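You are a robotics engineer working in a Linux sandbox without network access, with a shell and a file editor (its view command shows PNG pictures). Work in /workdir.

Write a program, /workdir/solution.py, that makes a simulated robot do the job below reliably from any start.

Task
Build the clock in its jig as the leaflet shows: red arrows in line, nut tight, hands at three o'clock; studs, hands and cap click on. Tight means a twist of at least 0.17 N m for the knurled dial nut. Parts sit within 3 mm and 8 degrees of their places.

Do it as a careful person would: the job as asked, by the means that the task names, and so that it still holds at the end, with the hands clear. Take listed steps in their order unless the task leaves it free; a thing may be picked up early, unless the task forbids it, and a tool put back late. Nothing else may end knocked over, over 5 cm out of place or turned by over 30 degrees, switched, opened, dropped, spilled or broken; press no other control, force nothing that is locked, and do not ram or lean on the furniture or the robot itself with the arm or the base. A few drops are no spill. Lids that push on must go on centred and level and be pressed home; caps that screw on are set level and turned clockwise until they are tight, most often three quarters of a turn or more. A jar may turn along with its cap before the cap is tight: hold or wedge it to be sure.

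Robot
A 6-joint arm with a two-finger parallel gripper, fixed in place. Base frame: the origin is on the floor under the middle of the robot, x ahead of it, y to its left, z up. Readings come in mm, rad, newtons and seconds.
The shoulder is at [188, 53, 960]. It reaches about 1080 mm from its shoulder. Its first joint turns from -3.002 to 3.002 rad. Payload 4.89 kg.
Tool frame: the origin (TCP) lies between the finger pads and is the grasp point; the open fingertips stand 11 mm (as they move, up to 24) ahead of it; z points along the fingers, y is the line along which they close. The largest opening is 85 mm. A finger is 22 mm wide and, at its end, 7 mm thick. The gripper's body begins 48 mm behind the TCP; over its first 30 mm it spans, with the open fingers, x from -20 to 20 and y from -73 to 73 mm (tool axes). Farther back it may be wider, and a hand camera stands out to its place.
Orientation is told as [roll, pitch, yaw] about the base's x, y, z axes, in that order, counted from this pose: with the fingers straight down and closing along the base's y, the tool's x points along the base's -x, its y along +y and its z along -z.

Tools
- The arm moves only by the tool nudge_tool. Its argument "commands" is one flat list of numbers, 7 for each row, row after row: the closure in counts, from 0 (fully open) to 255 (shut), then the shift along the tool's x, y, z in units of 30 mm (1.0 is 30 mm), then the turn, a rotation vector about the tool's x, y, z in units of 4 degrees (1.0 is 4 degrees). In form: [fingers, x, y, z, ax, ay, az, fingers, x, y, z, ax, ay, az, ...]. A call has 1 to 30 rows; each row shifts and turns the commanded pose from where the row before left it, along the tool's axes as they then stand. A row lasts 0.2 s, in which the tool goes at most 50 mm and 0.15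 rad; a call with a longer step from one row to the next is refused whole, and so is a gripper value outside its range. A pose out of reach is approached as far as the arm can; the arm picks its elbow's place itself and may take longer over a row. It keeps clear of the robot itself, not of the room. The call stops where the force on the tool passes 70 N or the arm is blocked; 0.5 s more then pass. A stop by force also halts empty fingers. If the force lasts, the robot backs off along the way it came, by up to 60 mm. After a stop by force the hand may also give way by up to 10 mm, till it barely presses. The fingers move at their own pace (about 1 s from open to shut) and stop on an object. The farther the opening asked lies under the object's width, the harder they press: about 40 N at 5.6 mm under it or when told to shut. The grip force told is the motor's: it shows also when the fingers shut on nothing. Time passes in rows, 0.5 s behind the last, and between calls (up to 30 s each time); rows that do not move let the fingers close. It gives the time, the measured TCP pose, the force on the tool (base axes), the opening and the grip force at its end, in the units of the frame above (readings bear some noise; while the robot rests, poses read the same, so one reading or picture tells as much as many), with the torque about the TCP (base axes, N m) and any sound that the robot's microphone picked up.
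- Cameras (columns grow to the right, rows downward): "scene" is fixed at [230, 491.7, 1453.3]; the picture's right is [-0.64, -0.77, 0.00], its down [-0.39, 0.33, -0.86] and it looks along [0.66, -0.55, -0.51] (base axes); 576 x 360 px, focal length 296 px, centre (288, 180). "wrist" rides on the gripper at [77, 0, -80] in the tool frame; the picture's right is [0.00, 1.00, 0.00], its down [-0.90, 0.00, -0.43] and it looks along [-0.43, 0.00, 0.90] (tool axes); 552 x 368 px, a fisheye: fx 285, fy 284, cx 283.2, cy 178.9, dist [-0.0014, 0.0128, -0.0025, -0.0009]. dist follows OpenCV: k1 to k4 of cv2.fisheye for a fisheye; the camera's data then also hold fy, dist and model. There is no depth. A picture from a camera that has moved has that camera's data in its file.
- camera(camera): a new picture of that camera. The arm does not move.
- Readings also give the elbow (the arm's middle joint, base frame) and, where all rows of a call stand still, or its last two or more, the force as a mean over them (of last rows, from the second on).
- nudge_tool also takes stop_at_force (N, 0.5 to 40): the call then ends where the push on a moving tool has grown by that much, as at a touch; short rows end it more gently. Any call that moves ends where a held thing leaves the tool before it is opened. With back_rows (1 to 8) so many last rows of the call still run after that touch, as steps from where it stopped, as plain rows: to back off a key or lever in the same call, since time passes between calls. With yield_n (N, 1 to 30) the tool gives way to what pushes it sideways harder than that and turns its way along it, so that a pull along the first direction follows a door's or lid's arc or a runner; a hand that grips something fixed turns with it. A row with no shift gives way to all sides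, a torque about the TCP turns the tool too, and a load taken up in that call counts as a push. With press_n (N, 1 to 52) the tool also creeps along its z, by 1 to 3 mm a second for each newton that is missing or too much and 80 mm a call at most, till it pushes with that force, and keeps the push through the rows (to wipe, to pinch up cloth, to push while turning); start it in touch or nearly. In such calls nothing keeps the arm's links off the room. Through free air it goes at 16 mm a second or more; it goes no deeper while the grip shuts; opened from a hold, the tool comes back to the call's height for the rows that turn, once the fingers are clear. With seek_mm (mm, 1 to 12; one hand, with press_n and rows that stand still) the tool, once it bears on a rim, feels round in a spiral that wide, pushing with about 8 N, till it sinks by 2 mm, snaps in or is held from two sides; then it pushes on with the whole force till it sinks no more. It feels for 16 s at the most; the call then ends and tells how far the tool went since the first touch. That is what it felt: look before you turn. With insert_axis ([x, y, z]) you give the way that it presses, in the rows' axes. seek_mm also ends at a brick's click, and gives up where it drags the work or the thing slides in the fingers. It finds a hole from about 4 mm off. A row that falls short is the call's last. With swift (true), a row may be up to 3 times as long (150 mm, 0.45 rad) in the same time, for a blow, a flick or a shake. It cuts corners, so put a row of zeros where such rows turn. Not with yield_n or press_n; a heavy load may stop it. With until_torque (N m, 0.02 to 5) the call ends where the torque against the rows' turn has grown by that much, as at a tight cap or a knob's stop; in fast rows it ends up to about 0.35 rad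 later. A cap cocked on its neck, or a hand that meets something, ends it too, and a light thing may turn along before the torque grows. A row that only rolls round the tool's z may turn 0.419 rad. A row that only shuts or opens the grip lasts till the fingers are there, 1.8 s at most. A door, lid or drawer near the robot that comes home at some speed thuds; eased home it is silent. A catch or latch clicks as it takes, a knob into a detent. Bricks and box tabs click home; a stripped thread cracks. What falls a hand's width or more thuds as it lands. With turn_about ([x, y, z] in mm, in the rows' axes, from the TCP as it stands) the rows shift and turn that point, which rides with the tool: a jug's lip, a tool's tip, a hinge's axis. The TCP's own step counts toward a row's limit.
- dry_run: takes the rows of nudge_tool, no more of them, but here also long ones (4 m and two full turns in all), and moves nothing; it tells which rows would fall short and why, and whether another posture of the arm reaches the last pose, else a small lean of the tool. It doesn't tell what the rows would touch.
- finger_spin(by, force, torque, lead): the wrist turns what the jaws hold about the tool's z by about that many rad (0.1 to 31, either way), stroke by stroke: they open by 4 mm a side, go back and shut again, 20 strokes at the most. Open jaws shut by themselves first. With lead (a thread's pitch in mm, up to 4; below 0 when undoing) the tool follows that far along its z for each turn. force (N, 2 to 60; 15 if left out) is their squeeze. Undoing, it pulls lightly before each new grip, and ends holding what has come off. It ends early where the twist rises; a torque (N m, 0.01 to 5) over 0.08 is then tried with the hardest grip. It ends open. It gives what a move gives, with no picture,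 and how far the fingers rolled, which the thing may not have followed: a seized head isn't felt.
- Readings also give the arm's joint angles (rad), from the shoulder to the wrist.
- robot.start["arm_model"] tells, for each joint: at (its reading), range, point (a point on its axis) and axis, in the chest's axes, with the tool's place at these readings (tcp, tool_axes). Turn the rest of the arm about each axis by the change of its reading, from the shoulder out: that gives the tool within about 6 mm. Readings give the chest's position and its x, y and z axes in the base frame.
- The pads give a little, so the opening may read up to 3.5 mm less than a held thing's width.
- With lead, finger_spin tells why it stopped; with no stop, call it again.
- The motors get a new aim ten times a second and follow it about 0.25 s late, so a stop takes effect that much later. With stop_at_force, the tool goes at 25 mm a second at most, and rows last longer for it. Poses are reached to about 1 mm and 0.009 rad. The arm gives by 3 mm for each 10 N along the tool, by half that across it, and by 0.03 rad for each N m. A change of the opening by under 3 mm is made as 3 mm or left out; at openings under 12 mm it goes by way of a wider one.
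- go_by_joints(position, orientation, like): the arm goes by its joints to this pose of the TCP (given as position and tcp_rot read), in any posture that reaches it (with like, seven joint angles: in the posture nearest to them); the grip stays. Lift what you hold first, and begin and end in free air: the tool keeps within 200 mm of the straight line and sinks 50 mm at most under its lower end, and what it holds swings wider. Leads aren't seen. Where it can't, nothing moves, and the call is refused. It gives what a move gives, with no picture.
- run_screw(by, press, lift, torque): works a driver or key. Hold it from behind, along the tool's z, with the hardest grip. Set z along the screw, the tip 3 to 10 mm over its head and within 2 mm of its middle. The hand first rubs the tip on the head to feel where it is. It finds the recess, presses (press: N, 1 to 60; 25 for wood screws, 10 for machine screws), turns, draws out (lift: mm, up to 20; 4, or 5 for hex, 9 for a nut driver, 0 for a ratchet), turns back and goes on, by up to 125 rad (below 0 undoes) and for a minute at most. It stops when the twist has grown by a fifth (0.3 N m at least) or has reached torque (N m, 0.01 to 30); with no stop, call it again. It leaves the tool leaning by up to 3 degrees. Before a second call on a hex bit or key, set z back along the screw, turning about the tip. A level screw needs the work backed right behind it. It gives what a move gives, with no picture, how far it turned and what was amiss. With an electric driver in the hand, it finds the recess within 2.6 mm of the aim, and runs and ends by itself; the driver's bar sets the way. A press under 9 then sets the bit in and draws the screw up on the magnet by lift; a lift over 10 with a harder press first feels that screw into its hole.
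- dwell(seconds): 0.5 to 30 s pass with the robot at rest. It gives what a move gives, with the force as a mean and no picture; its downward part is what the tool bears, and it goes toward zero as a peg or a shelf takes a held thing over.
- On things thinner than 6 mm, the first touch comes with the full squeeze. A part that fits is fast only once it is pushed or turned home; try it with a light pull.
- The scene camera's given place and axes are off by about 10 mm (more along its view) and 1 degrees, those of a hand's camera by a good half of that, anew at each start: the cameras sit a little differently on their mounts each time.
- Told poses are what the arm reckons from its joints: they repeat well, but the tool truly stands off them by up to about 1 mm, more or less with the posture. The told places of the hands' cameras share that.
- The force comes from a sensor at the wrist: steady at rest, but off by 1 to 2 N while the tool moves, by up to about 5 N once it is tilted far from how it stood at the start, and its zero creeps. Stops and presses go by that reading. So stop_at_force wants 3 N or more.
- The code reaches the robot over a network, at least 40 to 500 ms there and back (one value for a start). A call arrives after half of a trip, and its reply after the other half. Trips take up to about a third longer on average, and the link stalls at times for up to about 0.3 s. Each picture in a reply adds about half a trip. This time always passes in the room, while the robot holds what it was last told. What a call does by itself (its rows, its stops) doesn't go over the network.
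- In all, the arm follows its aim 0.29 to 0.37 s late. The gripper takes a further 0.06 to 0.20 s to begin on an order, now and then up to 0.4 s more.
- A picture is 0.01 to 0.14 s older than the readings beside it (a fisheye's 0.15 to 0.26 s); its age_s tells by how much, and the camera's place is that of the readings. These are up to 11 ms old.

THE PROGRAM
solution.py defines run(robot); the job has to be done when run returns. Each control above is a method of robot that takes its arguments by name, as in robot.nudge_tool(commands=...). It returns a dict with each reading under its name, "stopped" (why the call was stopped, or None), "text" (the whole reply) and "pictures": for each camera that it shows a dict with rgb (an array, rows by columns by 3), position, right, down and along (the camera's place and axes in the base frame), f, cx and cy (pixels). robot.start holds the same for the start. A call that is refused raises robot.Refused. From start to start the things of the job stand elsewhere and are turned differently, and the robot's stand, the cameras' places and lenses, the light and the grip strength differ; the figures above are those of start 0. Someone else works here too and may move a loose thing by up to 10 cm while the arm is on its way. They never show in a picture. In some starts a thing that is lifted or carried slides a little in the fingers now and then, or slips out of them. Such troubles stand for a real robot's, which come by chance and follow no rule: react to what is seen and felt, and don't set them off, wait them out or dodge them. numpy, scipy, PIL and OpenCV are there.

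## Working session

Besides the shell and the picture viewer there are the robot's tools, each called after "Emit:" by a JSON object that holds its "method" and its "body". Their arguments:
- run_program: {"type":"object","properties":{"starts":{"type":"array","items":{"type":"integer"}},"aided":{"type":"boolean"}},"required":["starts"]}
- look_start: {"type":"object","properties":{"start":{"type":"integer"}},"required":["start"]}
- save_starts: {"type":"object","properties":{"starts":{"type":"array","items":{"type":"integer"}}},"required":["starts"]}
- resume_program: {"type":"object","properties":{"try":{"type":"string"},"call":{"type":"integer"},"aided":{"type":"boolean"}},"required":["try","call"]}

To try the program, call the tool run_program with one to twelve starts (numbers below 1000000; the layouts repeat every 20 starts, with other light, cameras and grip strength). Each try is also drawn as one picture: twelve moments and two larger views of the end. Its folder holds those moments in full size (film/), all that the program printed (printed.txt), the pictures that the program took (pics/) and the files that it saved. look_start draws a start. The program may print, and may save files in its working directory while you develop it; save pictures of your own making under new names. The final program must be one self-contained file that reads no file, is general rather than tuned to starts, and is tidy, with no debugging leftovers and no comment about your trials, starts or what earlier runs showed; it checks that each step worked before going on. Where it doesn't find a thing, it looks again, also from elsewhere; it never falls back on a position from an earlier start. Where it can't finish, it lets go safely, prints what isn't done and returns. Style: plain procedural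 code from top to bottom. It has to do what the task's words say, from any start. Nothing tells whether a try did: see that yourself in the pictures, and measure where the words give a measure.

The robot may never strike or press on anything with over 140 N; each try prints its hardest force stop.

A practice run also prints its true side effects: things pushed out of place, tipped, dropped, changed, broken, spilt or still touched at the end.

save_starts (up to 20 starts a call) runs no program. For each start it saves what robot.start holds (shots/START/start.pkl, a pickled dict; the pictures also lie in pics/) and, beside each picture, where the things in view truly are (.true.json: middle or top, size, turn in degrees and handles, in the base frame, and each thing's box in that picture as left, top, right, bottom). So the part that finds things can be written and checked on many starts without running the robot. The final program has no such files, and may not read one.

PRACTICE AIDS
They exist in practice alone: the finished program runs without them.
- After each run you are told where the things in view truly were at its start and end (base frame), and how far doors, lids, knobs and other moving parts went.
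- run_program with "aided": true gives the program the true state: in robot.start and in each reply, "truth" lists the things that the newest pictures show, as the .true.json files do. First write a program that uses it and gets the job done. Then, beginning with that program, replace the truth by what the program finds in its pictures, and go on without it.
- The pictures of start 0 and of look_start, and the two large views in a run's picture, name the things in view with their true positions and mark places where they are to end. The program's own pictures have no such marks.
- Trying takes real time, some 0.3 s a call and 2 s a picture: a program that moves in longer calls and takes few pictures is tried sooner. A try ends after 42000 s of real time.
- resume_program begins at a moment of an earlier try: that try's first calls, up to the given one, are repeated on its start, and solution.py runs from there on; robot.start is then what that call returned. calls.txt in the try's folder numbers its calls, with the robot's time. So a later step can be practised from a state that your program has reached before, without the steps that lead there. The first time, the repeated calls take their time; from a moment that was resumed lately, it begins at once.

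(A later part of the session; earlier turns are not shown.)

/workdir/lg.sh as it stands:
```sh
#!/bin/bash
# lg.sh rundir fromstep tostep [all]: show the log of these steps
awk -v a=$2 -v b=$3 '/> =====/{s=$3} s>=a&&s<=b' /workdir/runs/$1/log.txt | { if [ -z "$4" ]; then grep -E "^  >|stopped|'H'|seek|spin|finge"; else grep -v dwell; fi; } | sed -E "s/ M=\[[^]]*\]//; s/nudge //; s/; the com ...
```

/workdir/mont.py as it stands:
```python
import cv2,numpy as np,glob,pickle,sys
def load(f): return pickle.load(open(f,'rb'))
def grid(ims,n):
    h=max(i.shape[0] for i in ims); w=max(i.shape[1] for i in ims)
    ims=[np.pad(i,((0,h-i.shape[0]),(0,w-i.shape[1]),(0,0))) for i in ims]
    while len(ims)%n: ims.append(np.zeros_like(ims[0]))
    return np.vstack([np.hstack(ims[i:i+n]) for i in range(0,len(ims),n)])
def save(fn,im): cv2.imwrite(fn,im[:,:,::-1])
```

```bash
cd /workdir && cat src/f_looking.py src/b_parts.py
```

```text
# ---------------------------------------------------------------- looking for things

# How far a pose may be off, in mm and degrees: of a thing that lies flat, and of one that may lean on another.
LYING = np.array([3, 3, 0.4, 0.2, 0.2, 10])
LEANING = np.array([3, 3, 3, 10, 10, 10])


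def viewpoint(point, distance, yaw, pitch, roll=0.0):
    """The tool pose from which the camera sees a point in the free middle of its picture."""
    T = hand_pose((0, 0, 0), yaw, pitch, roll)
    T[:3, 3] = point - carry(T, np.array([77, 0, -80]) + distance * unit(np.array([-0.36, 0, 0.93])))
    return T


def look_at(robot, point, distance, turn, pitch, roll=0.0, but=()):
    """A picture of a point, from as near to the wished pose as is free. turn counts from straight outward."""
    outward = heading(point - SHOULDER)
    options = product((0, 25, 50, 90, 140), (0, -20, 20, -40, 40, -70, 70), (0, 12, -12, 25, 38, 50))
    for farther, turned, lean in sorted(options, key=lambda o: 0.6 * o[0] + 0.5 * abs(o[1]) + abs(o[2])):
        T = viewpoint(point, distance + farther, outward + turn + turned, pitch, roll)
        T = turned_about(point, toward(outward - 90), lean) @ T
        if T[2, 2] > -0.6 or room_along([T], opening(), arm["load"]) < 11:
            continue
        if hidden(solids_but("unknown", *but), point[None] + 12 * UP, carry(T, (77, 0, -80)))[0]:
            continue
        poses = route(arm["aim"], T)
        if poses and follow(robot, poses):
            return [look(robot)]
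    return []


def close_views(robot, name, T, turns=(-110, 0, 110)):
    """Pictures of a thing from near by."""
    form = FORMS[name]
    point, distance = carry(T, form["middle"]), max(145.0, 110 + form["size"])
    turns = sorted(turns, reverse=bool(wrist_roll(arm["aim"]) < 0))
    return [view for turn in turns for view in look_at(robot, point, distance, turn, -4, but=[name, *built])]


def calibrate(views, jig):
    """Find how the camera sits on its mount, together with the jig's pose."""
    spread = np.r_[8, 8, 12, np.radians([1.5, 1.5, 1.5]), 20, 20, 0.3, np.radians([0.1, 0.1, 3])]
    x = np.r_[mount, np.zeros(6)]
    for reach, share in ((16, 0.3), (12, 0.5), (12, 1), (8, 1), (5, 1), (3, 1), (2, 1), (2, 1)):
        chosen = views[:max(3, int(share * len(views)))]
        form = JIG if reach < 6 else dict(JIG, solids=JIG["solids"][:2])
        traces = [t for t in (trace_edges(v, form, stepped(jig, x[6:]), reach) for v in chosen) if t]
        weight = np.concatenate([t["weight"] * t["trust"] for t in traces]) / 4
        x = solve_robustly(lambda x: edge_misses(traces, stepped(jig, x[6:]), x[:6]), x, weight, 0 * x, spread, 0.5 * reach)
        mount[:] = x[:6]
    for view in views:
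        view.pop("free", None)
    return stepped(jig, x[6:]), support(traces)


def remember_bench(jig, leaflet):
    remember("jig", JIG, jig)
    remember("room", ROOM, jig)
    remember("leaflet", LEAFLET, leaflet)


def expect_unknown(height):
    """Keep the hand this high over the table while things on it are still unseen."""
    remember("unknown", shape([box(-260, 400, -700, 700, -8, height - 8)]), pose_of("jig"))


def find_bench(robot):
    """Find the jig and the leaflet, and set the camera right by the jig. Returns the pictures taken."""
    views = []
    for x, z in ((500, 1050), (430, 1120), (540, 1100)):
        for y in sorted((200, -120, -440), reverse=bool(arm["tool"][1, 3] > -120)):
            go(robot, hand_pose((x, y, z)))
            views.append(look(robot))
        learn_cast(views)
        world.clear()
        mount[:] = 0
        jig = search(views, JIG, pose((0, 0, 8)), (380, 1060, -560, 300), 8, 2.5, range(-12, 13, 4), 1, blur=2)[0][0]
        x, y = jig[:2, 3]
        area = (x + 110, x + 380, y - 480, y + 480)
        leaflet = search(views, LEAFLET_FOOT, UPRIGHT, area, 0, 2.5, range(-16, 17, 2), 1, blur=2)[0][0]
        leaflet, _ = fit(views, LEAFLET, leaflet, [15, 30, 5, 0.5, 0.5, 3], (14, 8, 4))
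        remember_bench(jig, shifted(leaflet, (-25, 0, 0)))
        expect_unknown(70)
        near = [view for way in ((320, 0, 20), (280, -60, 5), (260, -120, 10), (200, -90, 0, 20), (210, 0, -15),
                                 (190, 0, 30), (200, 60, 0, -20), (250, 110, 10))
                for view in look_at(robot, carry(jig, (15, 0, 0)), *way)]
        jig, quality = calibrate(near + views, jig)
        if quality > 0.55:
            remember_bench(jig, fit(views + near, LEAFLET, leaflet, [15, 30, 1, 0.5, 0.5, 3], (10, 5, 3))[0])
            return near + views
    raise Setback("the jig is not to be seen")


def tour(robot, attempt):
    """Pictures of the table; later attempts go farther afield and look from other sides."""
    aside, turn = ((0, 0), (60, 45), (-40, -45))[attempt % 3]
    rows = [(-120, (-520, -340, -160, 40, 260)), (130, (260, 0, -180, -350, -520))]
    if attempt:
        rows = [(-120, range(-540, 541, 180)), (110, range(540, -541, -180)), (320, range(-540, 541, 180))]
    return [view for x, ys in rows for y in ys
            for view in look_at(robot, carry(pose_of("jig"), (x + aside / 2, y + aside, -8)), 270, turn, 12, but=FORMS)]


def blockers_of(name):
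    return solids_but("room", "unknown", "jig", "board", name)


def likeness(views, name, T, spread, reaches=(5, 3, 2, 2)):
    """The pose refined, and how well edges and paint bear it out, from 0 to 1."""
    blockers = blockers_of(name) + [s for plate in {"jig", "board"} & set(world) - {name} for s in world[plate]["solids"]]
    T, edges = fit(views, FORMS[name], T, spread, reaches, blockers)
    return T, edges * min(1.0, paint_share(views, FORMS[name], T, blockers) / 0.45)


def turned_over(nut):
    return nut @ pose((0, 0, 9)) @ UPSIDE_DOWN


def showing_height(name, rest):
    """The height over the ground at which a thing's outline shows best."""
    if name in handled and name != "dial":
        return 0.7 * carry(rest, FORMS[name]["solids"][0]["corners"])[:, 2].max()
    return dict(dial=34, board=8, movement=18, hanger=10).get(name, 15 if "hand" in name else 8)


def ways_to_lie(name):
    """The rests in which a thing may be found, each with the turns that are worth trying."""
    form = FORMS[name]
    return [(rest, [0] if form["turned"] and abs(rest[2, 2]) > 0.9 else range(0, 360, form["turn"]))
            for rest in (form["rests"] if name in handled else form["rests"][:1])]


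def recognise(views, name, T):
    """Try the ways in which the thing may lie at about this pose, and take the best."""
    form = FORMS[name]
    middle, guesses, spread = carry(T, form["middle"]), [T], LYING
    if "stud" in name:
        head = carry(T, (0, 0, 5.5))
        guesses = [pose(head, yaw) @ pose(-head) @ T for yaw in range(0, 360, 30)]
    elif name == "hanger":
        spread = LEANING
        guesses = [pose(middle + up * UP, heading(T[:3, 0]) + yaw, pitch) @ pose(-form["middle"])
                   for yaw in (0, 180) for up in (0, 5, 10) for pitch in (-5, -22.5, -35)]
    elif name == "dial":
        red = [paint_share(views, shape([dict(DIAL["solids"][1], paint=1)]), T @ pose(yaw=yaw))
               for yaw in range(0, 360, 3)]
        guesses = [T @ pose(yaw=3 * np.argmax(np.convolve(red[-1:] + red + red[:1], [1, 1, 1], "valid")))]
    elif "hand" in name:
        guesses, spread = [T, raised(T, 7)], LEANING
    if name in handled and name != "dial":
        area = middle[0] - 70, middle[0] + 70, middle[1] - 70, middle[1] + 70
        guesses = [T] + [guess for rest, yaws in ways_to_lie(name)
                         for guess, _ in search(views, form, rest, area, showing_height(name, rest), 1.0, yaws, 2)]
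        guesses += [pose(carry(guess, form["middle"]), 180) @ pose(-carry(guess, form["middle"])) @ guess for guess in guesses]
    found = [likeness(views, name, guess, spread, (7, 4, 2)) for guess in guesses]
    if name in handled:
        found += [likeness(views, name, raised(guess, up), LEANING, (7, 5, 3, 2)) for guess in guesses for up in (0, 6)]
        found = [(guess, quality - 0.08 * (i >= len(guesses))) for i, (guess, quality) in enumerate(found)]
    best, quality = likeness(views, name, max(found, key=lambda pair: pair[1])[0], spread)
    # The nut looks alike either way up, so it is taken to lie the way nearest to that in which it was left.
    if name == "nut" and best[:3, 2] @ lost.get(name, UPRIGHT)[:3, 2] < 0:
        best = turned_over(best)
    return best, quality


def nearest_views(views, point, count=4):
    showing = [view for view in views if in_sight(view, point[None], 6)[0]]
    return sorted(showing, key=lambda view: np.linalg.norm(eye_of(view) - point))[:count]


def candidates(views, name, barren, far):
    """Poses at which the pictures seem to show the thing, best first, but for places that were looked at in vain."""
    form = FORMS[name]
    x, y = pose_of("jig")[:2, 3]
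    big = form["size"] > 80
    area = (x - 218, x + 340, y - 630, y + 330)
    if big or far:
        area = (x - (330 if big else 228), x + 460, y - 700, y + 660)
    found = []
    for rest, yaws in ways_to_lie(name):
        lying = raised(rest, 28 * (name == "dial"))
        found += search(views, form, lying, area, showing_height(name, rest), 2.5 if big else 1.25, yaws,
                        len(barren) + (2 if big else 6), 2 if big else 0.7, blockers_of(name))
    merit = [score * (0.3 + likeness(nearest_views(views, carry(T, form["middle"])), name, T, LEANING, (5, 3))[1])
             for T, score in found]
    chosen = []
    for T in (found[i][0] for i in np.argsort(merit)[::-1]):
        if all(np.linalg.norm(carry(T, form["middle"]) - carry(other, form["middle"])) > 10 for other in barren + chosen):
            chosen.append(T)
    return chosen


def identify(robot, name, T):
    """Look closely at a place, and remember the thing if it is there."""
    T, quality = recognise(close_views(robot, name, T), name, T)
    if quality > 0.42:
        remember(name, FORMS[name], T)
        if name == "dial" and T[2, 3] > TABLE + 26 and gap(T, pose_of("jig")) > 100:
            remember("dial rest", DIAL_REST, T)
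    return quality > 0.42


def seen_in_place(views, name):
    """False if the pictures show the place where a thing was, without the thing."""
    showing = [view for view in nearest_views(views, middle_of(name))
               if not hidden(blockers_of(name), middle_of(name)[None] + 7 * UP, eye_of(view))[0]]
    return not showing or likeness(showing, name, pose_of(name), LYING / 2, (3, 2))[1] > 0.28


def take_stock(robot, loose, views):
    """Make sure of where the loose things are; what these pictures don't show is sought all over the table."""
    barren = {name: [] for name in loose}
    for attempt in range(4):
        for name in loose:
            if name in world and not seen_in_place(views, name):
                forget(name)
        for name in loose:
            missing = [other for other in loose if other not in world and FORMS[other] is FORMS[name]]
            if name in missing[:1]:
                expect_unknown(30 if "movement" in world and "dial" in world else 60)
                for T in candidates(views, name, barren[name][-6:], attempt > 1 or name in handled)[:len(missing) + 1]:
                    if missing and identify(robot, missing[0], T):
                        missing.pop(0)
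                    elif missing:
                        barren[name].append(T)
        if all(name in world for name in loose) or attempt == 3:
            break
        views = tour(robot, attempt)
    world.pop("unknown", None)
# ---------------------------------------------------------------- the things of the job

# Heights over the floor.
TABLE, PLATE, DIAL_FACE, SHAFT_TIP = 740.0, 748.0, 774.0, 805.0
# How high over the dial the nut rests on its thread before it is turned.
NUT_ON_THREAD = 5.7


def shape(solids, spacing=1.0, shading=0.5, paint="red", rests=(), turn=30, turned=False):
    """rests: how it can lie, the usual way first; turn: the step of yaw in a search; turned: it is alike all round its z."""
    corners = np.vstack([part["corners"] for part in solids])
    middle = (corners.min(axis=0) + corners.max(axis=0)) / 2
    rests = [shifted(T, -carry(T, middle) * [1, 1, 0] - carry(T, corners)[:, 2].min() * UP) for T in rests]
    return dict(solids=solids, spacing=spacing, shading=shading, paint=paint, rests=rests, turn=turn, turned=turned,
                middle=middle, corners=corners, size=np.linalg.norm((corners - middle)[:, :2], axis=1).max())


UPRIGHT, ON_ITS_SIDE, UPSIDE_DOWN = pose(), pose(pitch=90), pose(roll=180)
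ON_EDGE = [pose(roll=90), pose(roll=-90)]


def clock_hand(hole, half_width, length, paint):
    blade = [(5.5, -half_width), (length - 8, -half_width), (length, 0), (length - 8, half_width), (5.5, half_width)]
    solids = [disc(6.6, 0, 7, paint=1), disc(hole, 7, 7), disc(hole, 0, 0, frame=UPSIDE_DOWN),
              solid(blade, 5.6, 7, paint=1)]
    return shape(solids, 0.7, 0.15, paint, [pose(pitch=np.degrees(5.6 / (length - 6.6))), UPSIDE_DOWN, *ON_EDGE], 6)


# The jig's and the board's origins lie on their tops; x points to twelve o'clock.
JIG = shape([box(-87.5, 125.5, -87.5, 87.5, -8, 0), arrow(98, 122, 14, 0.3, weight=2, paint=1),
             *[disc(3.8, 0.4, 0.4, x, y, weight=2) for x in (-76, 76) for y in (-76, 76)],
             *[disc(8, 0, 20, *70 * toward(a)[:2], weight=0.5) for a in (0, 90, 180, 270)],
             *[box(*corners, 0, 9, weight=0.3) for corners in [
                 (-37.5, -29.5, -37.5, 37.5), (-29.5, 29.5, 29.5, 37.5), (-29.5, 29.5, -37.5, -29.5),
                 (29.5, 37.5, 14, 37.5), (29.5, 37.5, -37.5, -14)]]], 2.0, 0.5, "red", [UPRIGHT])
BOARD = shape([box(-72, 52, -125, 75, -8, 0, paint=1), box(-15, 25, 41, 59, 0, 18, weight=0.5),
               *[disc(6, 0, 8, -50, y, weight=0.5) for y in (-85, -40, 5, 50)],
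               *[disc(3, 8, 8, -50, y) for y in (-85, -40, 5, 50)],
               box(-8, 8, -31, -23, 0, 14, weight=0), box(13, 21, -103, -87, 0, 14, weight=0)],
              2.0, 0.5, "wood", [UPRIGHT], 5)
MOVEMENT = shape([box(-27.6, 27.6, -27.6, 27.6, 0, 18), arrow(14, 26.2, 8.2, 18.2, weight=2, paint=1),
                  box(-25.1, -13.9, -22.1, 22.1, 18.2, 18.2), disc(4.85, 18, 38), disc(3.65, 38, 45),
                  disc(2.45, 45, 52), disc(1.5, 52, 57)], 0.7, 0.5, "red",
                 [UPRIGHT, ON_ITS_SIDE, pose(pitch=-90), *ON_EDGE], 10)
# The hanger's origin is the underside of its big hole; x points to its tail.
HANGER = shape([solid([(-12, -7.5), (-7.5, -12), (30.5, -12), (30.5, 12), (-7.5, 12), (-12, 7.5)], 0, 1.5),
                box(29, 30.5, -12, 12, -17, 0),
                solid([(29, -12), (44, -12), (52, -4), (52, 4), (44, 12), (29, 12)], -17, -15.5),
                disc(5.1, 1.5, 1.5), disc(5.1, 0, 0, frame=UPSIDE_DOWN),
                disc(2.8, -15.5, -15.5, x=43), disc(2.8, 17, 17, x=43, frame=UPSIDE_DOWN)],
               1.0, 1.0, "red", [pose(pitch=-22.5), UPSIDE_DOWN, *ON_EDGE], 10)
STUD_HOLES = [70 * toward(a) for a in (0, -90, 180, 90)]
DIAL = shape([disc(85, 0, 6, paint=1), arrow(44.5, 56.3, 6.2, 6.3, weight=2), disc(5.15, 6, 6),
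              *[disc(3.3, 6, 6, *hole[:2]) for hole in STUD_HOLES]], 1.5, 0.3, "blue", [UPRIGHT], 360)
DIAL_REST = shape([disc(48, -28, 0)])
NUT = shape([disc(11.85, 0, 9, paint=1), disc(5.1, 9, 9, weight=0.5), disc(5.1, 0, 0, weight=0.5, frame=UPSIDE_DOWN)],
            0.7, 0.3, "brass", [UPRIGHT, ON_ITS_SIDE], turned=True)
# A stud's origin is the underside of its head.
STUD = shape([disc(6.9, 0, 9.6, paint=1), disc(6.9, 9.6, 12, top_radius=3.9, paint=1), disc(2.8, -5.6, 0, paint=1)],
             0.7, 0.3, "brass", [ON_ITS_SIDE, UPSIDE_DOWN], turned=True)
CAP = shape([disc(6.45, 0, 8.3, paint=1), disc(6.45, 8.3, 10.8, top_radius=5.1, paint=1),
             disc(1.6, 0, 0, frame=UPSIDE_DOWN)], 0.7, 0.3, "red", [UPRIGHT, ON_ITS_SIDE, UPSIDE_DOWN], turned=True)
# The leaflet's origin is the middle of its foot; it leans back along x.
LEAFLET = shape([solid([(0, 0), (3, 0), (127, 265), (124, 265)], -210, 210, frame=pose(roll=90)),
                 solid([(2, 0), (193, 0), (126, 265)], -210, 210, weight=0, frame=pose(roll=90))], 4.0, 0.6)
LEAFLET_FOOT = shape([box(0, 15, -210, 210, 0, 0, paint=1)], 4.0, 0.6, "white")
# The table with the partition behind it and the wall beside it, from the jig's origin.
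ROOM = shape([box(-232, 600, -800, 660, -60, -8), box(460, 600, -800, 900, -8, 600), box(-900, 600, -900, -700, -8, 900)])

# The loose things, in the order in which they are searched for.
BRASS_STUDS = ["brass stud A", "brass stud B", "brass stud C"]
FORMS = {"board": BOARD, "dial": DIAL, "movement": MOVEMENT, "hour hand": clock_hand(3.7, 3.6, 44.5, "yellow"),
         "minute hand": clock_hand(2.6, 3.0, 60.5, "orange"), "nut": NUT, "cap": CAP,
         **{name: STUD for name in BRASS_STUDS}, "white stud": dict(STUD, paint="white"), "hanger": HANGER}
```

```bash
cd /workdir && cat src/e_motion.py devrun.py lib.py; ./lg.sh 026_start126 8 99 | head -80
```

```text
# ---------------------------------------------------------------- moving the arm


class Setback(Exception):
    """A step did not go as it should."""


class Missing(Setback):
    """A thing was sought everywhere in vain."""


def note(reply):
    arm["reply"] = reply
    arm["tool"] = hand_pose(reply["position"], *np.degrees(reply["tcp_rot"][::-1]))
    arm["wrist"] = 1 if reply["joint angles"][5] > 0 else -1
    arm["snapped"] |= "snap" in str(reply.get("heard"))
    return reply


def opening():
    return arm["reply"]["grip_width"]


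def counts_for(width):
    return float(np.clip((85.2 - width) / 0.3341, 0, 255))


def raised(T, by):
    return shifted(T, by * UP)


def between(A, B, share):
    """A pose on the straight way from A to B. Wide turns go the way round that the last joint allows."""
    turn = wrist_roll(B) - wrist_roll(A)
    if angle_between(A, B) < 25 and abs(turn) < 180:
        return stepped(A, np.r_[B[:3, 3] - A[:3, 3], turn_between(A, B)] * share)
    mixed = A + (B - A) * share
    return rolled_pose(mixed[:3, 3], unit(mixed[:3, 2]), wrist_roll(A) + turn * share)


def line_to(start, goal, step=35.0, turn=7.0):
    count = int(max(1, np.ceil(gap(start, goal) / step), np.ceil(angle_between(start, goal) / turn)))
    while True:
        poses = [between(start, goal, i / count) for i in range(count + 1)]
        if max(angle_between(A, B) for A, B in zip(poses, poses[1:])) < 1.15 * turn or count > 150:
            return poses[1:]
        count += 1 + count // 4


def rows_for(poses, counts):
    rows, last = [], arm["aim"]
    for T, closure in zip(poses, counts):
        step = inverse(last) @ T
        rows += [closure, *(step[:3, 3] / 30), *(Rotation.from_matrix(step[:3, :3]).as_rotvec(degrees=True) / 4)]
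        last = T
    return [float(x) for x in rows]


def follow(robot, poses, counts=None, **options):
    """Send the tool through the poses, a row each. True if it got to the last one unhindered."""
    counts = np.broadcast_to(arm["counts"] if counts is None else counts, len(poses))
    for first in range(0, len(poses), 30):
        part = slice(first, first + 30)
        reply = note(robot.nudge_tool(commands=rows_for(poses[part], counts[part]), **options))
        arm["aim"], arm["counts"] = poses[part][-1], counts[part][-1]
        hindered = reply["stopped"] or gap(arm["aim"], arm["tool"]) > 10 or angle_between(arm["aim"], arm["tool"]) > 4
        if hindered or "press_n" in options:
            arm["aim"] = arm["tool"]
            return not hindered
    return True


def go(robot, goal, step=35.0, turn=7.0, **options):
    return follow(robot, line_to(arm["aim"], goal, step, turn), **options)


def set_fingers(robot, width):
    if abs(counts_for(width) - arm["counts"]) > 1:
        follow(robot, [arm["aim"]] * 2, counts_for(width))


def rest(robot):
    return note(robot.dwell(seconds=0.5))


def route(start, goal):
    """Poses that lead from start to goal clear of everything: straight, or up, across and down."""
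    width, load = opening(), arm["load"]
    wanted = min(10.0, room_along([start, goal], width, load) - 0.5)
    ways = [[goal]]
    lower, higher = sorted([start[2, 3], goal[2, 3]])
    for height in sorted({max(lower, h) for h in (higher, higher + 25, higher + 60, 920.0, 1000.0, 1100.0)}):
        over_start, over_goal = (raised(T, max(0.0, height - T[2, 3])) for T in (start, goal))
        middle = (start[:3, 3] + goal[:3, 3]) / 2
        bearing = heading(middle - SHOULDER)
        ahead = -UP if arm["wrist"] > 0 else unit(toward(bearing) - UP / 2)
        upright = rolled_pose(SHOULDER * [1, 1, 0] + (540 + 100 * ahead[0]) * toward(bearing) + max(height, 880) * UP, ahead,
                              (wrist_roll(start) + wrist_roll(goal)) / 2)
        ways += [[over_start, over_goal, goal], [over_start, upright, over_goal, goal], [upright, goal]]
    for way in ways:
        poses = []
        for corner in way:
            last = poses[-1] if poses else start
            if gap(last, corner) + angle_between(last, corner) > 0.01:
                poses += line_to(last, corner) + [corner] * 2
        steps = list(zip([start] + poses, poses))
        passed = poses + [between(A, B, 0.5) for A, B in steps] + [goal]
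        midway = [T for T in passed if min(gap(T, start), gap(T, goal)) > 45]
        if (all(angle_between(A, B) < 8.4 for A, B in steps) and room_along(passed, width, load) >= max(wanted, -20)
                and (wanted >= 10 or not midway or room_along(midway, width, load) >= 10)):
            return poses or [goal]
    return None


def travel(robot, goal):
    poses = route(arm["aim"], goal)
    if poses is None:
        raise Setback("there is no clear way")
    if not follow(robot, poses):
        raise Setback(f"the arm was stopped on its way ({arm['reply']['stopped']})")


def fold_wrist(robot, side):
    """Bring the wrist to its usual side (1) or fold it over (-1), high up, by way of the fingers pointing left."""
    if arm["wrist"] == side:
        return
    centre = SHOULDER + [420, 0, 140]
    swing = -np.degrees(np.arcsin(SIDE_OFFSET / 420))
    ahead = unit(toward(swing + 90 - 25 * side) - 0.05 * UP)
    gate = rolled_pose(centre + HAND_LENGTH * ahead, ahead, 0)
    travel(robot, gate)
    beyond = turned_about(centre, UP, 50 * side) @ gate
    like = np.array(rest(robot)["joint angles"]) * [1, 1, 1, 1, 1, -1, 1]
    note(robot.go_by_joints(position=beyond[:3, 3].tolist(), orientation=told_angles(beyond), like=like.tolist()))
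    arm["aim"] = arm["tool"]
    if arm["wrist"] != side:
        raise Setback("the wrist did not fold")


def look(robot):
    """A wrist picture of the arm at rest in free air, or barely touching."""
    rest(robot)
    view = new_view(robot.camera(camera="wrist")["pictures"]["wrist"], arm["tool"], opening())
    # The camera's place is told more finely than the tool's, so the tool's is worked out from it.
    arm["offsets"].append(inverse(view["tool"]) @ view["told"])
    offset = pose(np.mean(arm["offsets"], axis=0)[:3, 3])
    offset[:3, :3] = Rotation.from_matrix(np.array(arm["offsets"])[:, :3, :3]).mean().as_matrix()
    arm["tool"] = view["tool"] = view["told"] @ inverse(offset)
    if gap(arm["aim"], arm["tool"]) > 1.5 or angle_between(arm["aim"], arm["tool"]) > 0.7:
        arm["aim"] = arm["tool"]
    return view
"""dev wrapper: logs calls, saves views and a checkpoint at each step"""
import lib,sys,traceback
from lib import *
def dump(robot,i):
    st=dict(i=i,world={k:w['pose'] for k,w in world.items()},lost=dict(lost),built=list(built),arm=dict(arm),mount=mount.copy(),cast=cast.copy(),n=robot.n,handled=set(handled))
    pickle.dump(st,open(f'ck{i:02d}.pkl','wb'))
ALL=dict(FORMS,jig=JIG,room=ROOM,leaflet=LEAFLET,**{'dial rest':DIAL_REST})
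def restore(f):
    st=load(f); world.clear(); lost.clear(); lost.update(st['lost']); built[:]=st['built']; arm.update(st['arm']); mount[:]=st['mount']; cast[:]=st['cast']; handled.clear(); handled.update(st.get('handled',st['built']))
    for k,T in st['world'].items():
        if k!='unknown': remember(k,ALL[k],T)
    return st
R=[None]
def say(*a):
    if R[0]: print('  >',*a,file=R[0].log,flush=True)
def wrapf(name,fmt):
    f=getattr(lib,name)
    def g(*a,**k):
        r=f(*a,**k); say(name,fmt(r,*a,**k)); return r
    setattr(lib,name,g)
wrapf('check_grip',lambda r,v:f"{arm['held']} q={len(arm['looks'])} {pp(arm['grip'])}")
wrapf('track_clock',lambda r,*a:f"q={r:.2f} {pp(pose_of('dial' if 'dial' in built else (built or ['jig'])[0]))}")
wrapf('descend',lambda r,*a:f"left {r:.1f}")
wrapf('hover',lambda r,rb,g,h:f"err {(arm['tool']-raised(r,h))[:3,3]} {angle_between(arm['tool'],r):.1f} tool {eul(r)}")
wrapf('best_grasp',lambda r,n,*a:f"{n} room {r[1]:.1f} "+(f"cost {r[0]['cost']:.1f} exact {r[0]['exact']} tool {eul(pose_of(n)@r[0]['tool'])}" if r[0] else ''))
wrapf('best_rim_grasp',lambda r,*a:str(r))
wrapf('sits_right',lambda r,n:f"{n} {r} {pp(pose_of(n))}")
_lk=lib.likeness
def lk(views,name,T,*a,**k):
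    r=_lk(views,name,T,*a,**k); who=sys._getframe(1).f_code.co_name
    if who in('sight_again','seen_in_place') and (who!='seen_in_place' or r[1]<.35): say(who,name,f'q={r[1]:.2f} moved {(r[0]-T)[:3,3]} {angle_between(T,r[0]):.1f} -> {pp(r[0])}')
    return r
lib.likeness=lk
_rc=lib.recognise
def rc(views,name,T):
    r=_rc(views,name,T); say('recognise',name,f'q={r[1]:.2f} {pp(r[0])}'); return r
lib.recognise=rc
wrapf('look_at_seat',lambda r,rb,n:f"{n} "+(pp(pose_of(n)) if n in world else 'none'))
wrapf('park',lambda r,rb,n:n)
def main(robot,ck=None,until=99,verbose=False):
    t0=time.time(); robot=Spy(robot,verbose); R[0]=robot; first=0
    if ck:
        st=restore(ck); first=st['i']; robot.n=st['n']
    else: note(robot.start); arm['aim']=arm['tool']
    try:
        for i,(step,name) in enumerate(lib.STEPS):
            if first<=i<until:
                dump(robot,i); robot.tag=f'_{i:02d}'; say('=====',i,step.__name__,name,round(time.time()-t0)); lib.attempt(robot,step,name)
        dump(robot,min(until,len(lib.STEPS)))
        if until==99: withdraw(robot)
    except Exception: print(traceback.format_exc()[-700:])
    print('calls',robot.n,'wall',round(time.time()-t0))
import glob,pickle
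for _f in sorted(glob.glob('/workdir/src/[a-z]_*.py')): exec(compile(open(_f).read(),_f,'exec'))
from mont import grid,save,load
def oldview(f):
    d=load(f); T=np.eye(4); T[:3,:3]=d['R']; T[:3,3]=d['p']
    v=new_view(d['pic'],T,d['r']['grip_width']); v['truth']=d['truth']; return v
def draw(view,pts,scale=3,half=None,ctr=None,col=(0,255,0)):
    uv=project(view,pts) if len(pts) else np.zeros((0,2))
    im=view['rgb']; o=np.zeros(2)
    if half:
        c=project(view,ctr) if ctr is not None else uv.mean(0)
        o=np.round(c).astype(int)-half
        im=cv2.warpAffine(im,np.array([[1,0,-o[0]],[0,1,-o[1]]],float),(2*half,2*half))
    im=cv2.resize(im,None,fx=scale,fy=scale,interpolation=cv2.INTER_CUBIC)
    for p in (uv-o+.5)*scale-.5: cv2.circle(im,(int(round(p[0])),int(round(p[1]))),1 if scale>2.5 else 0,col,-1)
    return im
import os,time
np.set_printoptions(suppress=True,linewidth=200,precision=2); import warnings; warnings.simplefilter("ignore")
def eul(T): return np.round(Rotation.from_matrix((T@FINGERS_DOWN)[:3,:3]).as_euler('xyz',degrees=True),1)
def peul(T): return np.round(Rotation.from_matrix(T[:3,:3]).as_euler('xyz',degrees=True),1)
class Spy:
    """logs calls, keeps truth"""
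    def __init__(s,robot,verbose=False):
        s.r=robot; s.start=robot.start; s.Refused=robot.Refused; s.truth=robot.start.get('truth'); s.verbose=verbose; s.n=0; s.log=open('log.txt','w'); s.tag=''
    def __getattr__(s,name):
        def call(**kw):
            s.n+=1
            r=getattr(s.r,name)(**kw)
            if r.get('truth') and name=='camera': s.truth=r['truth']
            if name not in('camera',):
                std=('time','position','tcp_rot','ft_force','torque','grip_width','finger_force','joint','elbow','chest','mean force')
                extra=[l for l in r['text'].split('\n') if not l.startswith(std)]
                o={k:v for k,v in kw.items() if k not in('commands','insert_axis')}; o.update({'rows':len(kw['commands'])//7} if 'commands' in kw else {}); o.update({'H':r['heard']} if 'heard' in r else {})
                line=f"#{s.n} {r.get('time')} {name[:5]} {o if name!='dwell' else ''} p={r.get('position')} F={r.get('mean force',r.get('ft_force'))} M={r.get('torque')} w={r.get('grip_width')}/{r.get('finger_force')} {str(extra or '').replace('; the commanded pose is now the measured one','').replace('the force on the tool changed by as much as was asked','FORCE')}"
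                print(line,file=s.log,flush=True)
                if s.verbose and (name!='dwell' or s.verbose>1): print(line)
            return r
        return call
_look=look
def look(robot):
    v=_look(robot); v['truth']=robot.truth; v['call']=robot.n; v['mount']=mount.copy(); v['aim']=arm['aim']
    pickle.dump({k:x for k,x in v.items() if k!='smooth'},open(f'v{robot.n:04d}{robot.tag}.pkl','wb')); return v
def begin(robot,verbose=False):
    robot=Spy(robot,verbose); note(robot.start); arm['aim']=arm['tool']; 
    arm['counts']=0 if robot.start['finger_force']<5 and opening()>84 else counts_for(opening()-(8 if robot.start['finger_force']>5 else 0)); return robot
def truth(robot,name): return [t for t in robot.truth if name in t['name']]
def tr(robot,name): return [(t['centre'],t['yaw'],t['tilt'],t['foot_top_z']) for t in truth(robot,name)]
def aimcam(c,dist,yaw,pitch,roll=0,up=0.15):
    T=hand_pose((0,0,0),yaw,pitch,roll); R=T[:3,:3]
    d=unit(R@np.array([-0.43,0,0.9])-up*R@np.array([-0.9,0,-0.43]))
    T[:3,3]=np.array(c)-d*dist-R@np.array([77,0,-80]); return T
def pp(T): return f'{T[:3,3]} {peul(T)}'
def rep(tag=''):
    r=arm['reply']; print(tag,'p',arm['tool'][:3,3],'F',r.get('mean force',r['ft_force']),'M',r['torque'],'w',r['grip_width'],r['finger_force'],r['stopped'] or '',[l for l in r['text'].split('\n') if not l.startswith(('time','position','tcp_rot','ft_force','torque','grip_width','finger_force','joint','elbow','chest','mean force'))] or '')
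FLAT=[2,2,.2,.1,.1,3]
def views(robot,c,dist,ops):
    o=[]
    for op in ops: go(robot,aimcam(c,dist,*op)); o.append(look(robot))
    return o
def align0(robot,goal,n=2):
    for i in range(n+1):
        v=look(robot)
        if (gap(arm['tool'],goal)<.45 and angle_between(arm['tool'],goal)<.4) or i==n: break
        arm['aim']=arm['tool']; go(robot,goal)
    return v
def scene(robot,name):
    save(name+'.png',robot.camera(camera='scene')['pictures']['scene']['rgb'])
_tr=tr
def tr(robot,name): return [(t['centre'],t['yaw'],t['tilt']) for t in robot.truth if name in t['name'] and not (name=='dial' and t['name']!='poured dial')]
def about(p,a): return pose(p)@pose(pitch=-a)@pose(-np.array(p))
def rep(tag=''):
    r=arm['reply']; print(tag,'p',arm['tool'][:3,3],'F',r.get('mean force',r['ft_force']),'M',r['torque'],'w',r['grip_width'],r['finger_force'],[l.split('; the commanded')[0].replace('the force on the tool changed by as much as was asked','FORCE') for l in r['text'].split('\n') if not l.startswith(('time','position','tcp_rot','ft_force','torque','grip_width','finger_force','joint','elbow','chest','mean force'))] or '')

def loadv(f):
    v=load(f); v.pop('free',None); v['smooth']=cv2.GaussianBlur(v['rgb'].astype(np.float32),(0,0),.6); return v
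 > ===== 8 seat_part brass stud A 804
 > sits_right brass stud A False [709.11 251.16 747.55] [92.1 76.7 -10.8]
 > best_grasp brass stud A room -1000.0 
 > best_grasp brass stud A room 4.0 cost 0.8 exact False tool [0. -0. -12.8]
 > sight_again brass stud A q=0.60 moved [0.16 0.14 -0.01] 0.2 -> [709.26 251.3 747.54] [92.1 76.7 -10.6]
 > descend left -0.3
#531 1333.8 {saf: 5, 'rows': 14} p=[709.6, 249.8, 765.7] F=[1.4, -0.4, -0.8] w=18.0/29.7 ["stopped in row 14: FORCE"]
#532 1335.7 {saf: 5, 'rows': 3} p=[709.6, 249.8, 765.7] F=[1.5, -0.4, -0.8] w=18.0/29.6 ["stopped in row 3: FORCE"]
 > descend left 2.1
 > recognise brass stud A q=0.62 [708.59 252.81 747.39] [91. 76. 16.6]
 > park brass stud A
 > sits_right brass stud A False [708.59 252.81 747.39] [91. 76. 16.6]
 > best_grasp brass stud A room -1000.0 
 > best_grasp brass stud A room 4.0 cost 0.8 exact False tool [0. -0. 15.7]
 > sight_again brass stud A q=0.60 moved [0.18 0.06 -0.01] 0.5 -> [708.77 252.87 747.38] [90.9 76. 17.1]
 > descend left 1.0
#553 1386.1 {saf: 5, 'rows': 14} p=[710.9, 249.8, 766.5] F=[0.3, -0.6, -0.3] w=18.0/30.9 ["stopped in row 14: FORCE"]
 > descend left 1.7
 > recognise brass stud A q=0.61 [710.31 252.83 747.47] [89.2 75.8 14.6]
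 > park brass stud A
 > sits_right brass stud A False [710.31 252.83 747.47] [89.2 75.8 14.6]
 > best_grasp brass stud A room -1000.0 
 > best_grasp brass stud A room 4.0 cost 0.8 exact False tool [-0. -0. 15.3]
 > sight_again brass stud A q=0.64 moved [-0.34 -0. -0.02] 0.4 -> [709.98 252.83 747.45] [89.2 75.8 15.]
 > descend left 0.7
#575 1438.1 {saf: 5, 'rows': 14} p=[709.7, 250.0, 766.2] F=[0.4, 0.0, -1.1] w=18.0/30.2 ["stopped in row 14: FORCE"]
 > descend left 1.6
 > recognise brass stud A q=0.62 [709.26 253.18 747.33] [89.6 74.8 15.1]
 > park brass stud A
 > sits_right brass stud A False [709.26 253.18 747.33] [89.6 74.8 15.1]
 > best_grasp brass stud A room -1000.0 
 > best_grasp brass stud A room 4.0 cost 0.8 exact False tool [0. -0. 15.5]
 > sight_again brass stud A q=0.60 moved [0.14 0.17 -0.01] 0.5 -> [709.41 253.35 747.32] [89.6 74.8 15.6]
 > descend left -0.9
#597 1489.8 {saf: 5, 'rows': 14} p=[710.0, 249.3, 764.9] F=[0.6, -0.2, -0.4] w=18.0/29.6 ["stopped in row 14: FORCE"]
 > descend left 1.9
 > recognise brass stud A q=0.61 [709.25 252.33 747.39] [90.4 74.2 13.7]
 > park brass stud A
 > sits_right brass stud A False [709.25 252.33 747.39] [90.4 74.2 13.7]
 > best_grasp brass stud A room -1000.0 
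 > best_grasp brass stud A room 4.0 cost 0.8 exact False tool [0. -0. 13.3]
 > sight_again brass stud A q=0.61 moved [-0.14 0.13 -0.01] 0.4 -> [709.12 252.46 747.38] [90.4 74.2 14.1]
 > descend left 0.8
#619 1541.4 {saf: 5, 'rows': 14} p=[710.5, 249.7, 766.6] F=[0.7, 0.3, 0.3] w=18.0/29.6 ["stopped in row 14: FORCE"]
 > descend left 1.9
 > recognise brass stud A q=0.62 [709.71 252.74 747.1] [90.9 73.5 14.]
 > park brass stud A
 > sits_right brass stud A False [709.71 252.74 747.1] [90.9 73.5 14.]
 > best_grasp brass stud A room -1000.0 
 > best_grasp brass stud A room 4.0 cost 0.8 exact False tool [0. -0. 13.2]
 > sight_again brass stud A q=0.65 moved [0.19 -0.06 -0.01] 0.3 -> [709.9 252.68 747.09] [90.9 73.5 14.3]
 > descend left 0.6
#641 1592.7 {saf: 5, 'rows': 14} p=[711.5, 249.9, 766.3] F=[-0.3, 0.3, -0.9] w=18.0/29.8 ["stopped in row 14: FORCE"]
 > descend left 1.8
 > recognise brass stud A q=0.61 [710.8 253. 747.38] [90.5 73. 14.1]
 > park brass stud A
 > sits_right brass stud A False [710.8 253. 747.38] [90.5 73. 14.1]
 > best_grasp brass stud A room -1000.0 
 > best_grasp brass stud A room 4.0 cost 0.8 exact False tool [0. -0. 13.6]
 > sight_again brass stud A q=0.61 moved [-0.02 0.18 -0.01] 0.5 -> [710.78 253.19 747.37] [90.5 73. 14.6]
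 > descend left -1.4
#662 1643.7 {saf: 5, 'rows': 14} p=[709.2, 250.1, 764.3] F=[-0.2, 0.0, -0.6] w=18.0/30.1 ["stopped in row 14: FORCE"]
 > descend left 1.2
 > recognise brass stud A q=0.62 [709.75 252.83 747.23] [89.2 72.6 12.3]
 > park brass stud A
 > sits_right brass stud A False [709.75 252.83 747.23] [89.2 72.6 12.3]
 > best_grasp brass stud A room -1000.0 
 > best_grasp brass stud A room 4.0 cost 0.8 exact False tool [0. -0. 13.1]
 > sight_again brass stud A q=0.60 moved [0.07 0.11 -0.01] 0.4 -> [709.82 252.94 747.22] [89.1 72.6 12.6]
 > descend left 0.7
#685 1699.3 {saf: 5, 'rows': 15} p=[710.2, 250.4, 766.6] F=[0.5, 0.7, -1.1] w=18.0/29.8 ["stopped in row 15: FORCE"]
 > descend left 2.0
 > recognise brass stud A q=0.66 [709.39 253.57 747.19] [89.6 71.9 11.4]
 > park brass stud A
 > sits_right brass stud A False [709.39 253.57 747.19] [89.6 71.9 11.4]
 > best_grasp brass stud A room -1000.0 
 > best_grasp brass stud A room 4.0 cost 0.8 exact False tool [0. 0. 11.8]
 > sight_again brass stud A q=0.62 moved [-0.07 -0.14 -0.01] 0.5 -> [709.32 253.43 747.18] [89.6 71.9 11.9]
 > descend left 0.6
 > descend left 1.8
```

```bash
cd /workdir && ./lg.sh 026_start126 0 7 | grep -vE "descend|FORCE|track_clock|spin|finge" | cut -c1-170 | head -90
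```

```text
 > ===== 0 survey table 0
 > recognise board q=0.67 [799.36 -433.71 747.99] [-0. 0.1 -1.4]
 > recognise dial q=0.83 [684.78 57.73 768.] [-0.1 -0. 8.9]
 > recognise movement q=0.80 [795.83 -300.41 739.84] [0.2 -0. 23.3]
 > recognise hour hand q=0.44 [799.44 -433.84 756.6] [0. 0.3 -91.5]
 > recognise minute hand q=0.63 [779. -528.53 756.42] [-1.4 0.8 -1.7]
 > recognise nut q=0.79 [603.18 -209.07 740.12] [0. -0. -0.]
 > recognise cap q=0.81 [632.46 -314.18 740.2] [0. 0. 0.]
 > recognise brass stud A q=0.57 [747.13 -105.62 755.43] [-179.6 90. -34.3]
 > recognise brass stud B q=0.58 [838.74 -173.97 755.66] [0.7 90. 147.1]
 > recognise brass stud C q=0.66 [735.06 -313.63 747.39] [-3.9 90. 122.4]
 > recognise white stud q=0.48 [831.61 -123.62 755.62] [-179.4 90. -1.4]
 > recognise hanger q=0.67 [836.57 -365.94 751.98] [0.4 -24.7 -84.3]
 > ===== 1 seat_part movement 202
 > best_grasp brass stud B room 4.0 cost 1.6 exact False tool [-0. -0. -78.6]
 > sight_again brass stud B q=0.60 moved [-0.15 0.18 -0.03] 0.2 -> [838.6 -173.79 755.64] [1. 90. 147.2]
 > recognise brass stud B q=0.62 [614.3 -453.8 747.26] [138.9 89.7 -50.7]
 > park brass stud B
 > best_grasp white stud room 4.0 cost 0.8 exact False tool [0. -0. -92.]
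 > sight_again white stud q=0.58 moved [0.29 -0.26 0.02] 0.6 -> [831.9 -123.87 755.64] [0.2 90. 177.5]
 > recognise white stud q=0.54 [670.71 -463.93 747.44] [0.2 90. -150.2]
 > park white stud
 > best_grasp brass stud A room -0.4 cost 2.1 exact False tool [0. 15. -94.7]
 > sight_again brass stud A q=0.51 moved [0.25 0.03 -0.02] 0.4 -> [747.38 -105.59 755.41] [-0.9 90. 144.8]
 > recognise brass stud A q=0.63 [709.11 251.16 747.55] [92.1 76.7 -10.8]
 > park brass stud A
 > sits_right movement False [795.83 -300.41 739.84] [0.2 -0. 23.3]
 > best_grasp movement room 4.0 cost 0.0 exact True tool [0. 0.2 -66.7]
 > sight_again movement q=0.80 moved [0.18 -0.77 -0.26] 0.1 -> [796.02 -301.18 739.58] [0.2 0.1 23.3]
 > check_grip movement q=1 [-0.04 0.07 28.48] [-179.9 0.2 89.8]
 > check_grip movement q=2 [-0.06 0.07 28.63] [-179.6 0.2 89.8]
 > check_grip movement q=3 [-0.1 0.08 28.72] [-179.6 0.2 89.8]
 > check_grip movement q=4 [-0.1 0.09 28.78] [-179.5 0.2 89.8]
 > hover err [-0.21 -0.24 0.4] 0.4 tool [-0.2 -0.5 -90.2]
 > look_at_seat movement [760.33 -150.61 747.66] [-0.1 0.1 -0.5]
 > sits_right movement True [760.33 -150.61 747.66] [-0.1 0.1 -0.5]
 > ===== 2 seat_part hanger 330
 > sits_right hanger False [836.57 -365.94 751.98] [0.4 -24.7 -84.3]
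 > best_grasp hanger room 2.6 cost 2.5 exact True tool [0.4 5.3 -84.1]
 > sight_again hanger q=0.80 moved [-0.01 -0.8 0.01] 0.3 -> [836.56 -366.74 751.99] [0.4 -24.7 -84.]
 > check_grip hanger q=1 [-7.74 0.2 22.56] [-180. 29.7 -178.9]
 > check_grip hanger q=2 [-7.84 0.23 22.57] [180. 29.5 -178.9]
 > check_grip hanger q=3 [-7.89 0.22 22.59] [180. 29.6 -179.]
 > check_grip hanger q=4 [-7.92 0.22 22.61] [179.9 29.6 -179.]
 > check_grip hanger q=5 [-7.96 0.22 22.63] [179.9 29.6 -179.]
 > hover err [-0.12 0.23 -0.9] 0.6 tool [0.7 29.6 1.2]
 > look_at_seat hanger [760.81 -149.39 766.71] [-0. -0.3 -0.2]
 > sits_right hanger True [760.81 -149.39 766.71] [-0. -0.3 -0.2]
 > ===== 3 seat_part dial 376
 > sits_right dial False [684.78 57.73 768.] [-0.1 -0. 8.9]
 > best_rim_grasp (-1, 155, -1, np.float64(5.210293865301878))
 > sight_again dial q=0.80 moved [1.09 -1.19 0.53] 0.1 -> [685.87 56.53 768.53] [-0. 0. 9.]
 > check_grip dial q=1 [-0.6 -3. 82.8] [-90. -65. -0.]
 > check_grip dial q=2 [-0.6 -3. 82.8] [-90. -65. -0.]
 > check_grip dial q=3 [-0.6 -3. 82.8] [-90. -65. -0.]
 > check_grip dial q=4 [-0.6 -3. 82.8] [-90. -65. -0.]
 > check_grip dial q=5 [-0.6 -3. 82.8] [-90. -65. -0.]
 > hover err [-0.38 -0.18 0.1] 0.3 tool [82.5 0. -113.5]
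 > look_at_seat dial [760.28 -150.35 767.82] [-0.1 0.1 1.4]
 > sits_right dial True [760.28 -150.35 767.82] [-0.1 0.1 1.4]
 > ===== 4 seat_part nut 434
 > sits_right nut False [603.18 -209.07 740.12] [0. -0. -0.]
 > best_grasp nut room 4.0 cost 0.0 exact True tool [0. 0. -40.]
 > sight_again nut q=0.79 moved [0.09 0.1 0.04] 0.0 -> [603.27 -208.97 740.17] [0. 0. 0.]
 > check_grip nut q=1 [0.04 -0.02 25.65] [-180. 0. 140.]
 > check_grip nut q=2 [-0.06 -0.01 25.68] [-180. -0. 140.]
 > check_grip nut q=3 [-0.07 0.1 25.7] [-180. -0. 140.]
 > check_grip nut q=4 [-0.08 0.14 25.71] [-180. -0. 140.]
 > hover err [0.21 0.12 0.47] 0.3 tool [0. -0. -20.]
 > look_at_seat nut [760.74 -150.81 779.78] [-2.9 -1.5 0.]
 > sits_right nut True [760.74 -150.81 779.78] [-2.9 -1.5 0.]
 > ===== 5 tighten_nut nut 468
 > look_at_seat nut [760.18 -150.5 774.1] [-3.3 -1.5 0.]
 > ===== 6 seat_part white stud 642
 > sits_right white stud False [670.71 -463.93 747.44] [0.2 90. -150.2]
 > best_grasp white stud room 1.8 cost 0.5 exact True tool [-0. -11. 29.6]
 > sight_again white stud q=0.29 moved [0.33 0.08 0.04] 0.1 -> [671.05 -463.85 747.48] [0. 90. -150.3]
 > seen_in_place hour hand q=0.13 moved [-0.12 0.25 0.02] 1.2 -> [799.33 -433.59 756.62] [0. 0.3 -90.3]
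 > recognise hour hand q=0.44 [799.28 -433.69 756.67] [-0.1 0.1 -91.4]
 > recognise white stud q=0.52 [670.81 -464.1 747.62] [0.4 90. -150.8]
 > sits_right white stud False [670.81 -464.1 747.62] [0.4 90. -150.8]
 > best_grasp white stud room 1.8 cost 0.5 exact True tool [-0. -11. 28.7]
 > sight_again white stud q=0.31 moved [0.27 0.24 0.02] 0.3 -> [671.08 -463.86 747.64] [0.6 90. -151.]
 > check_grip white stud q=1 [-11.43 0.22 22.66] [-180. -79. -0.]
#438 1128.1 {'rows': 30} p=[710.7, -368.8, 844.2] F=[0.7, -1.4, -1.2] w=0.0/24.3 ['stopped in row 10: the held thing left the tool']
 > recognise white stud q=0.60 [682.18 -413.26 752.89] [-171.3 -22.3 -1.7]
 > sits_right white stud False [682.18 -413.26 752.89] [-171.3 -22.3 -1.7]
 > best_grasp white stud room -1000.0 
 > best_grasp white stud room 4.0 cost 2.2 exact False tool [0. -0. -174.7]
 > sight_again white stud q=0.64 moved [0.15 -0.11 0.01] 0.1 -> [682.33 -413.37 752.89] [-171.2 -22.2 -1.7]
```

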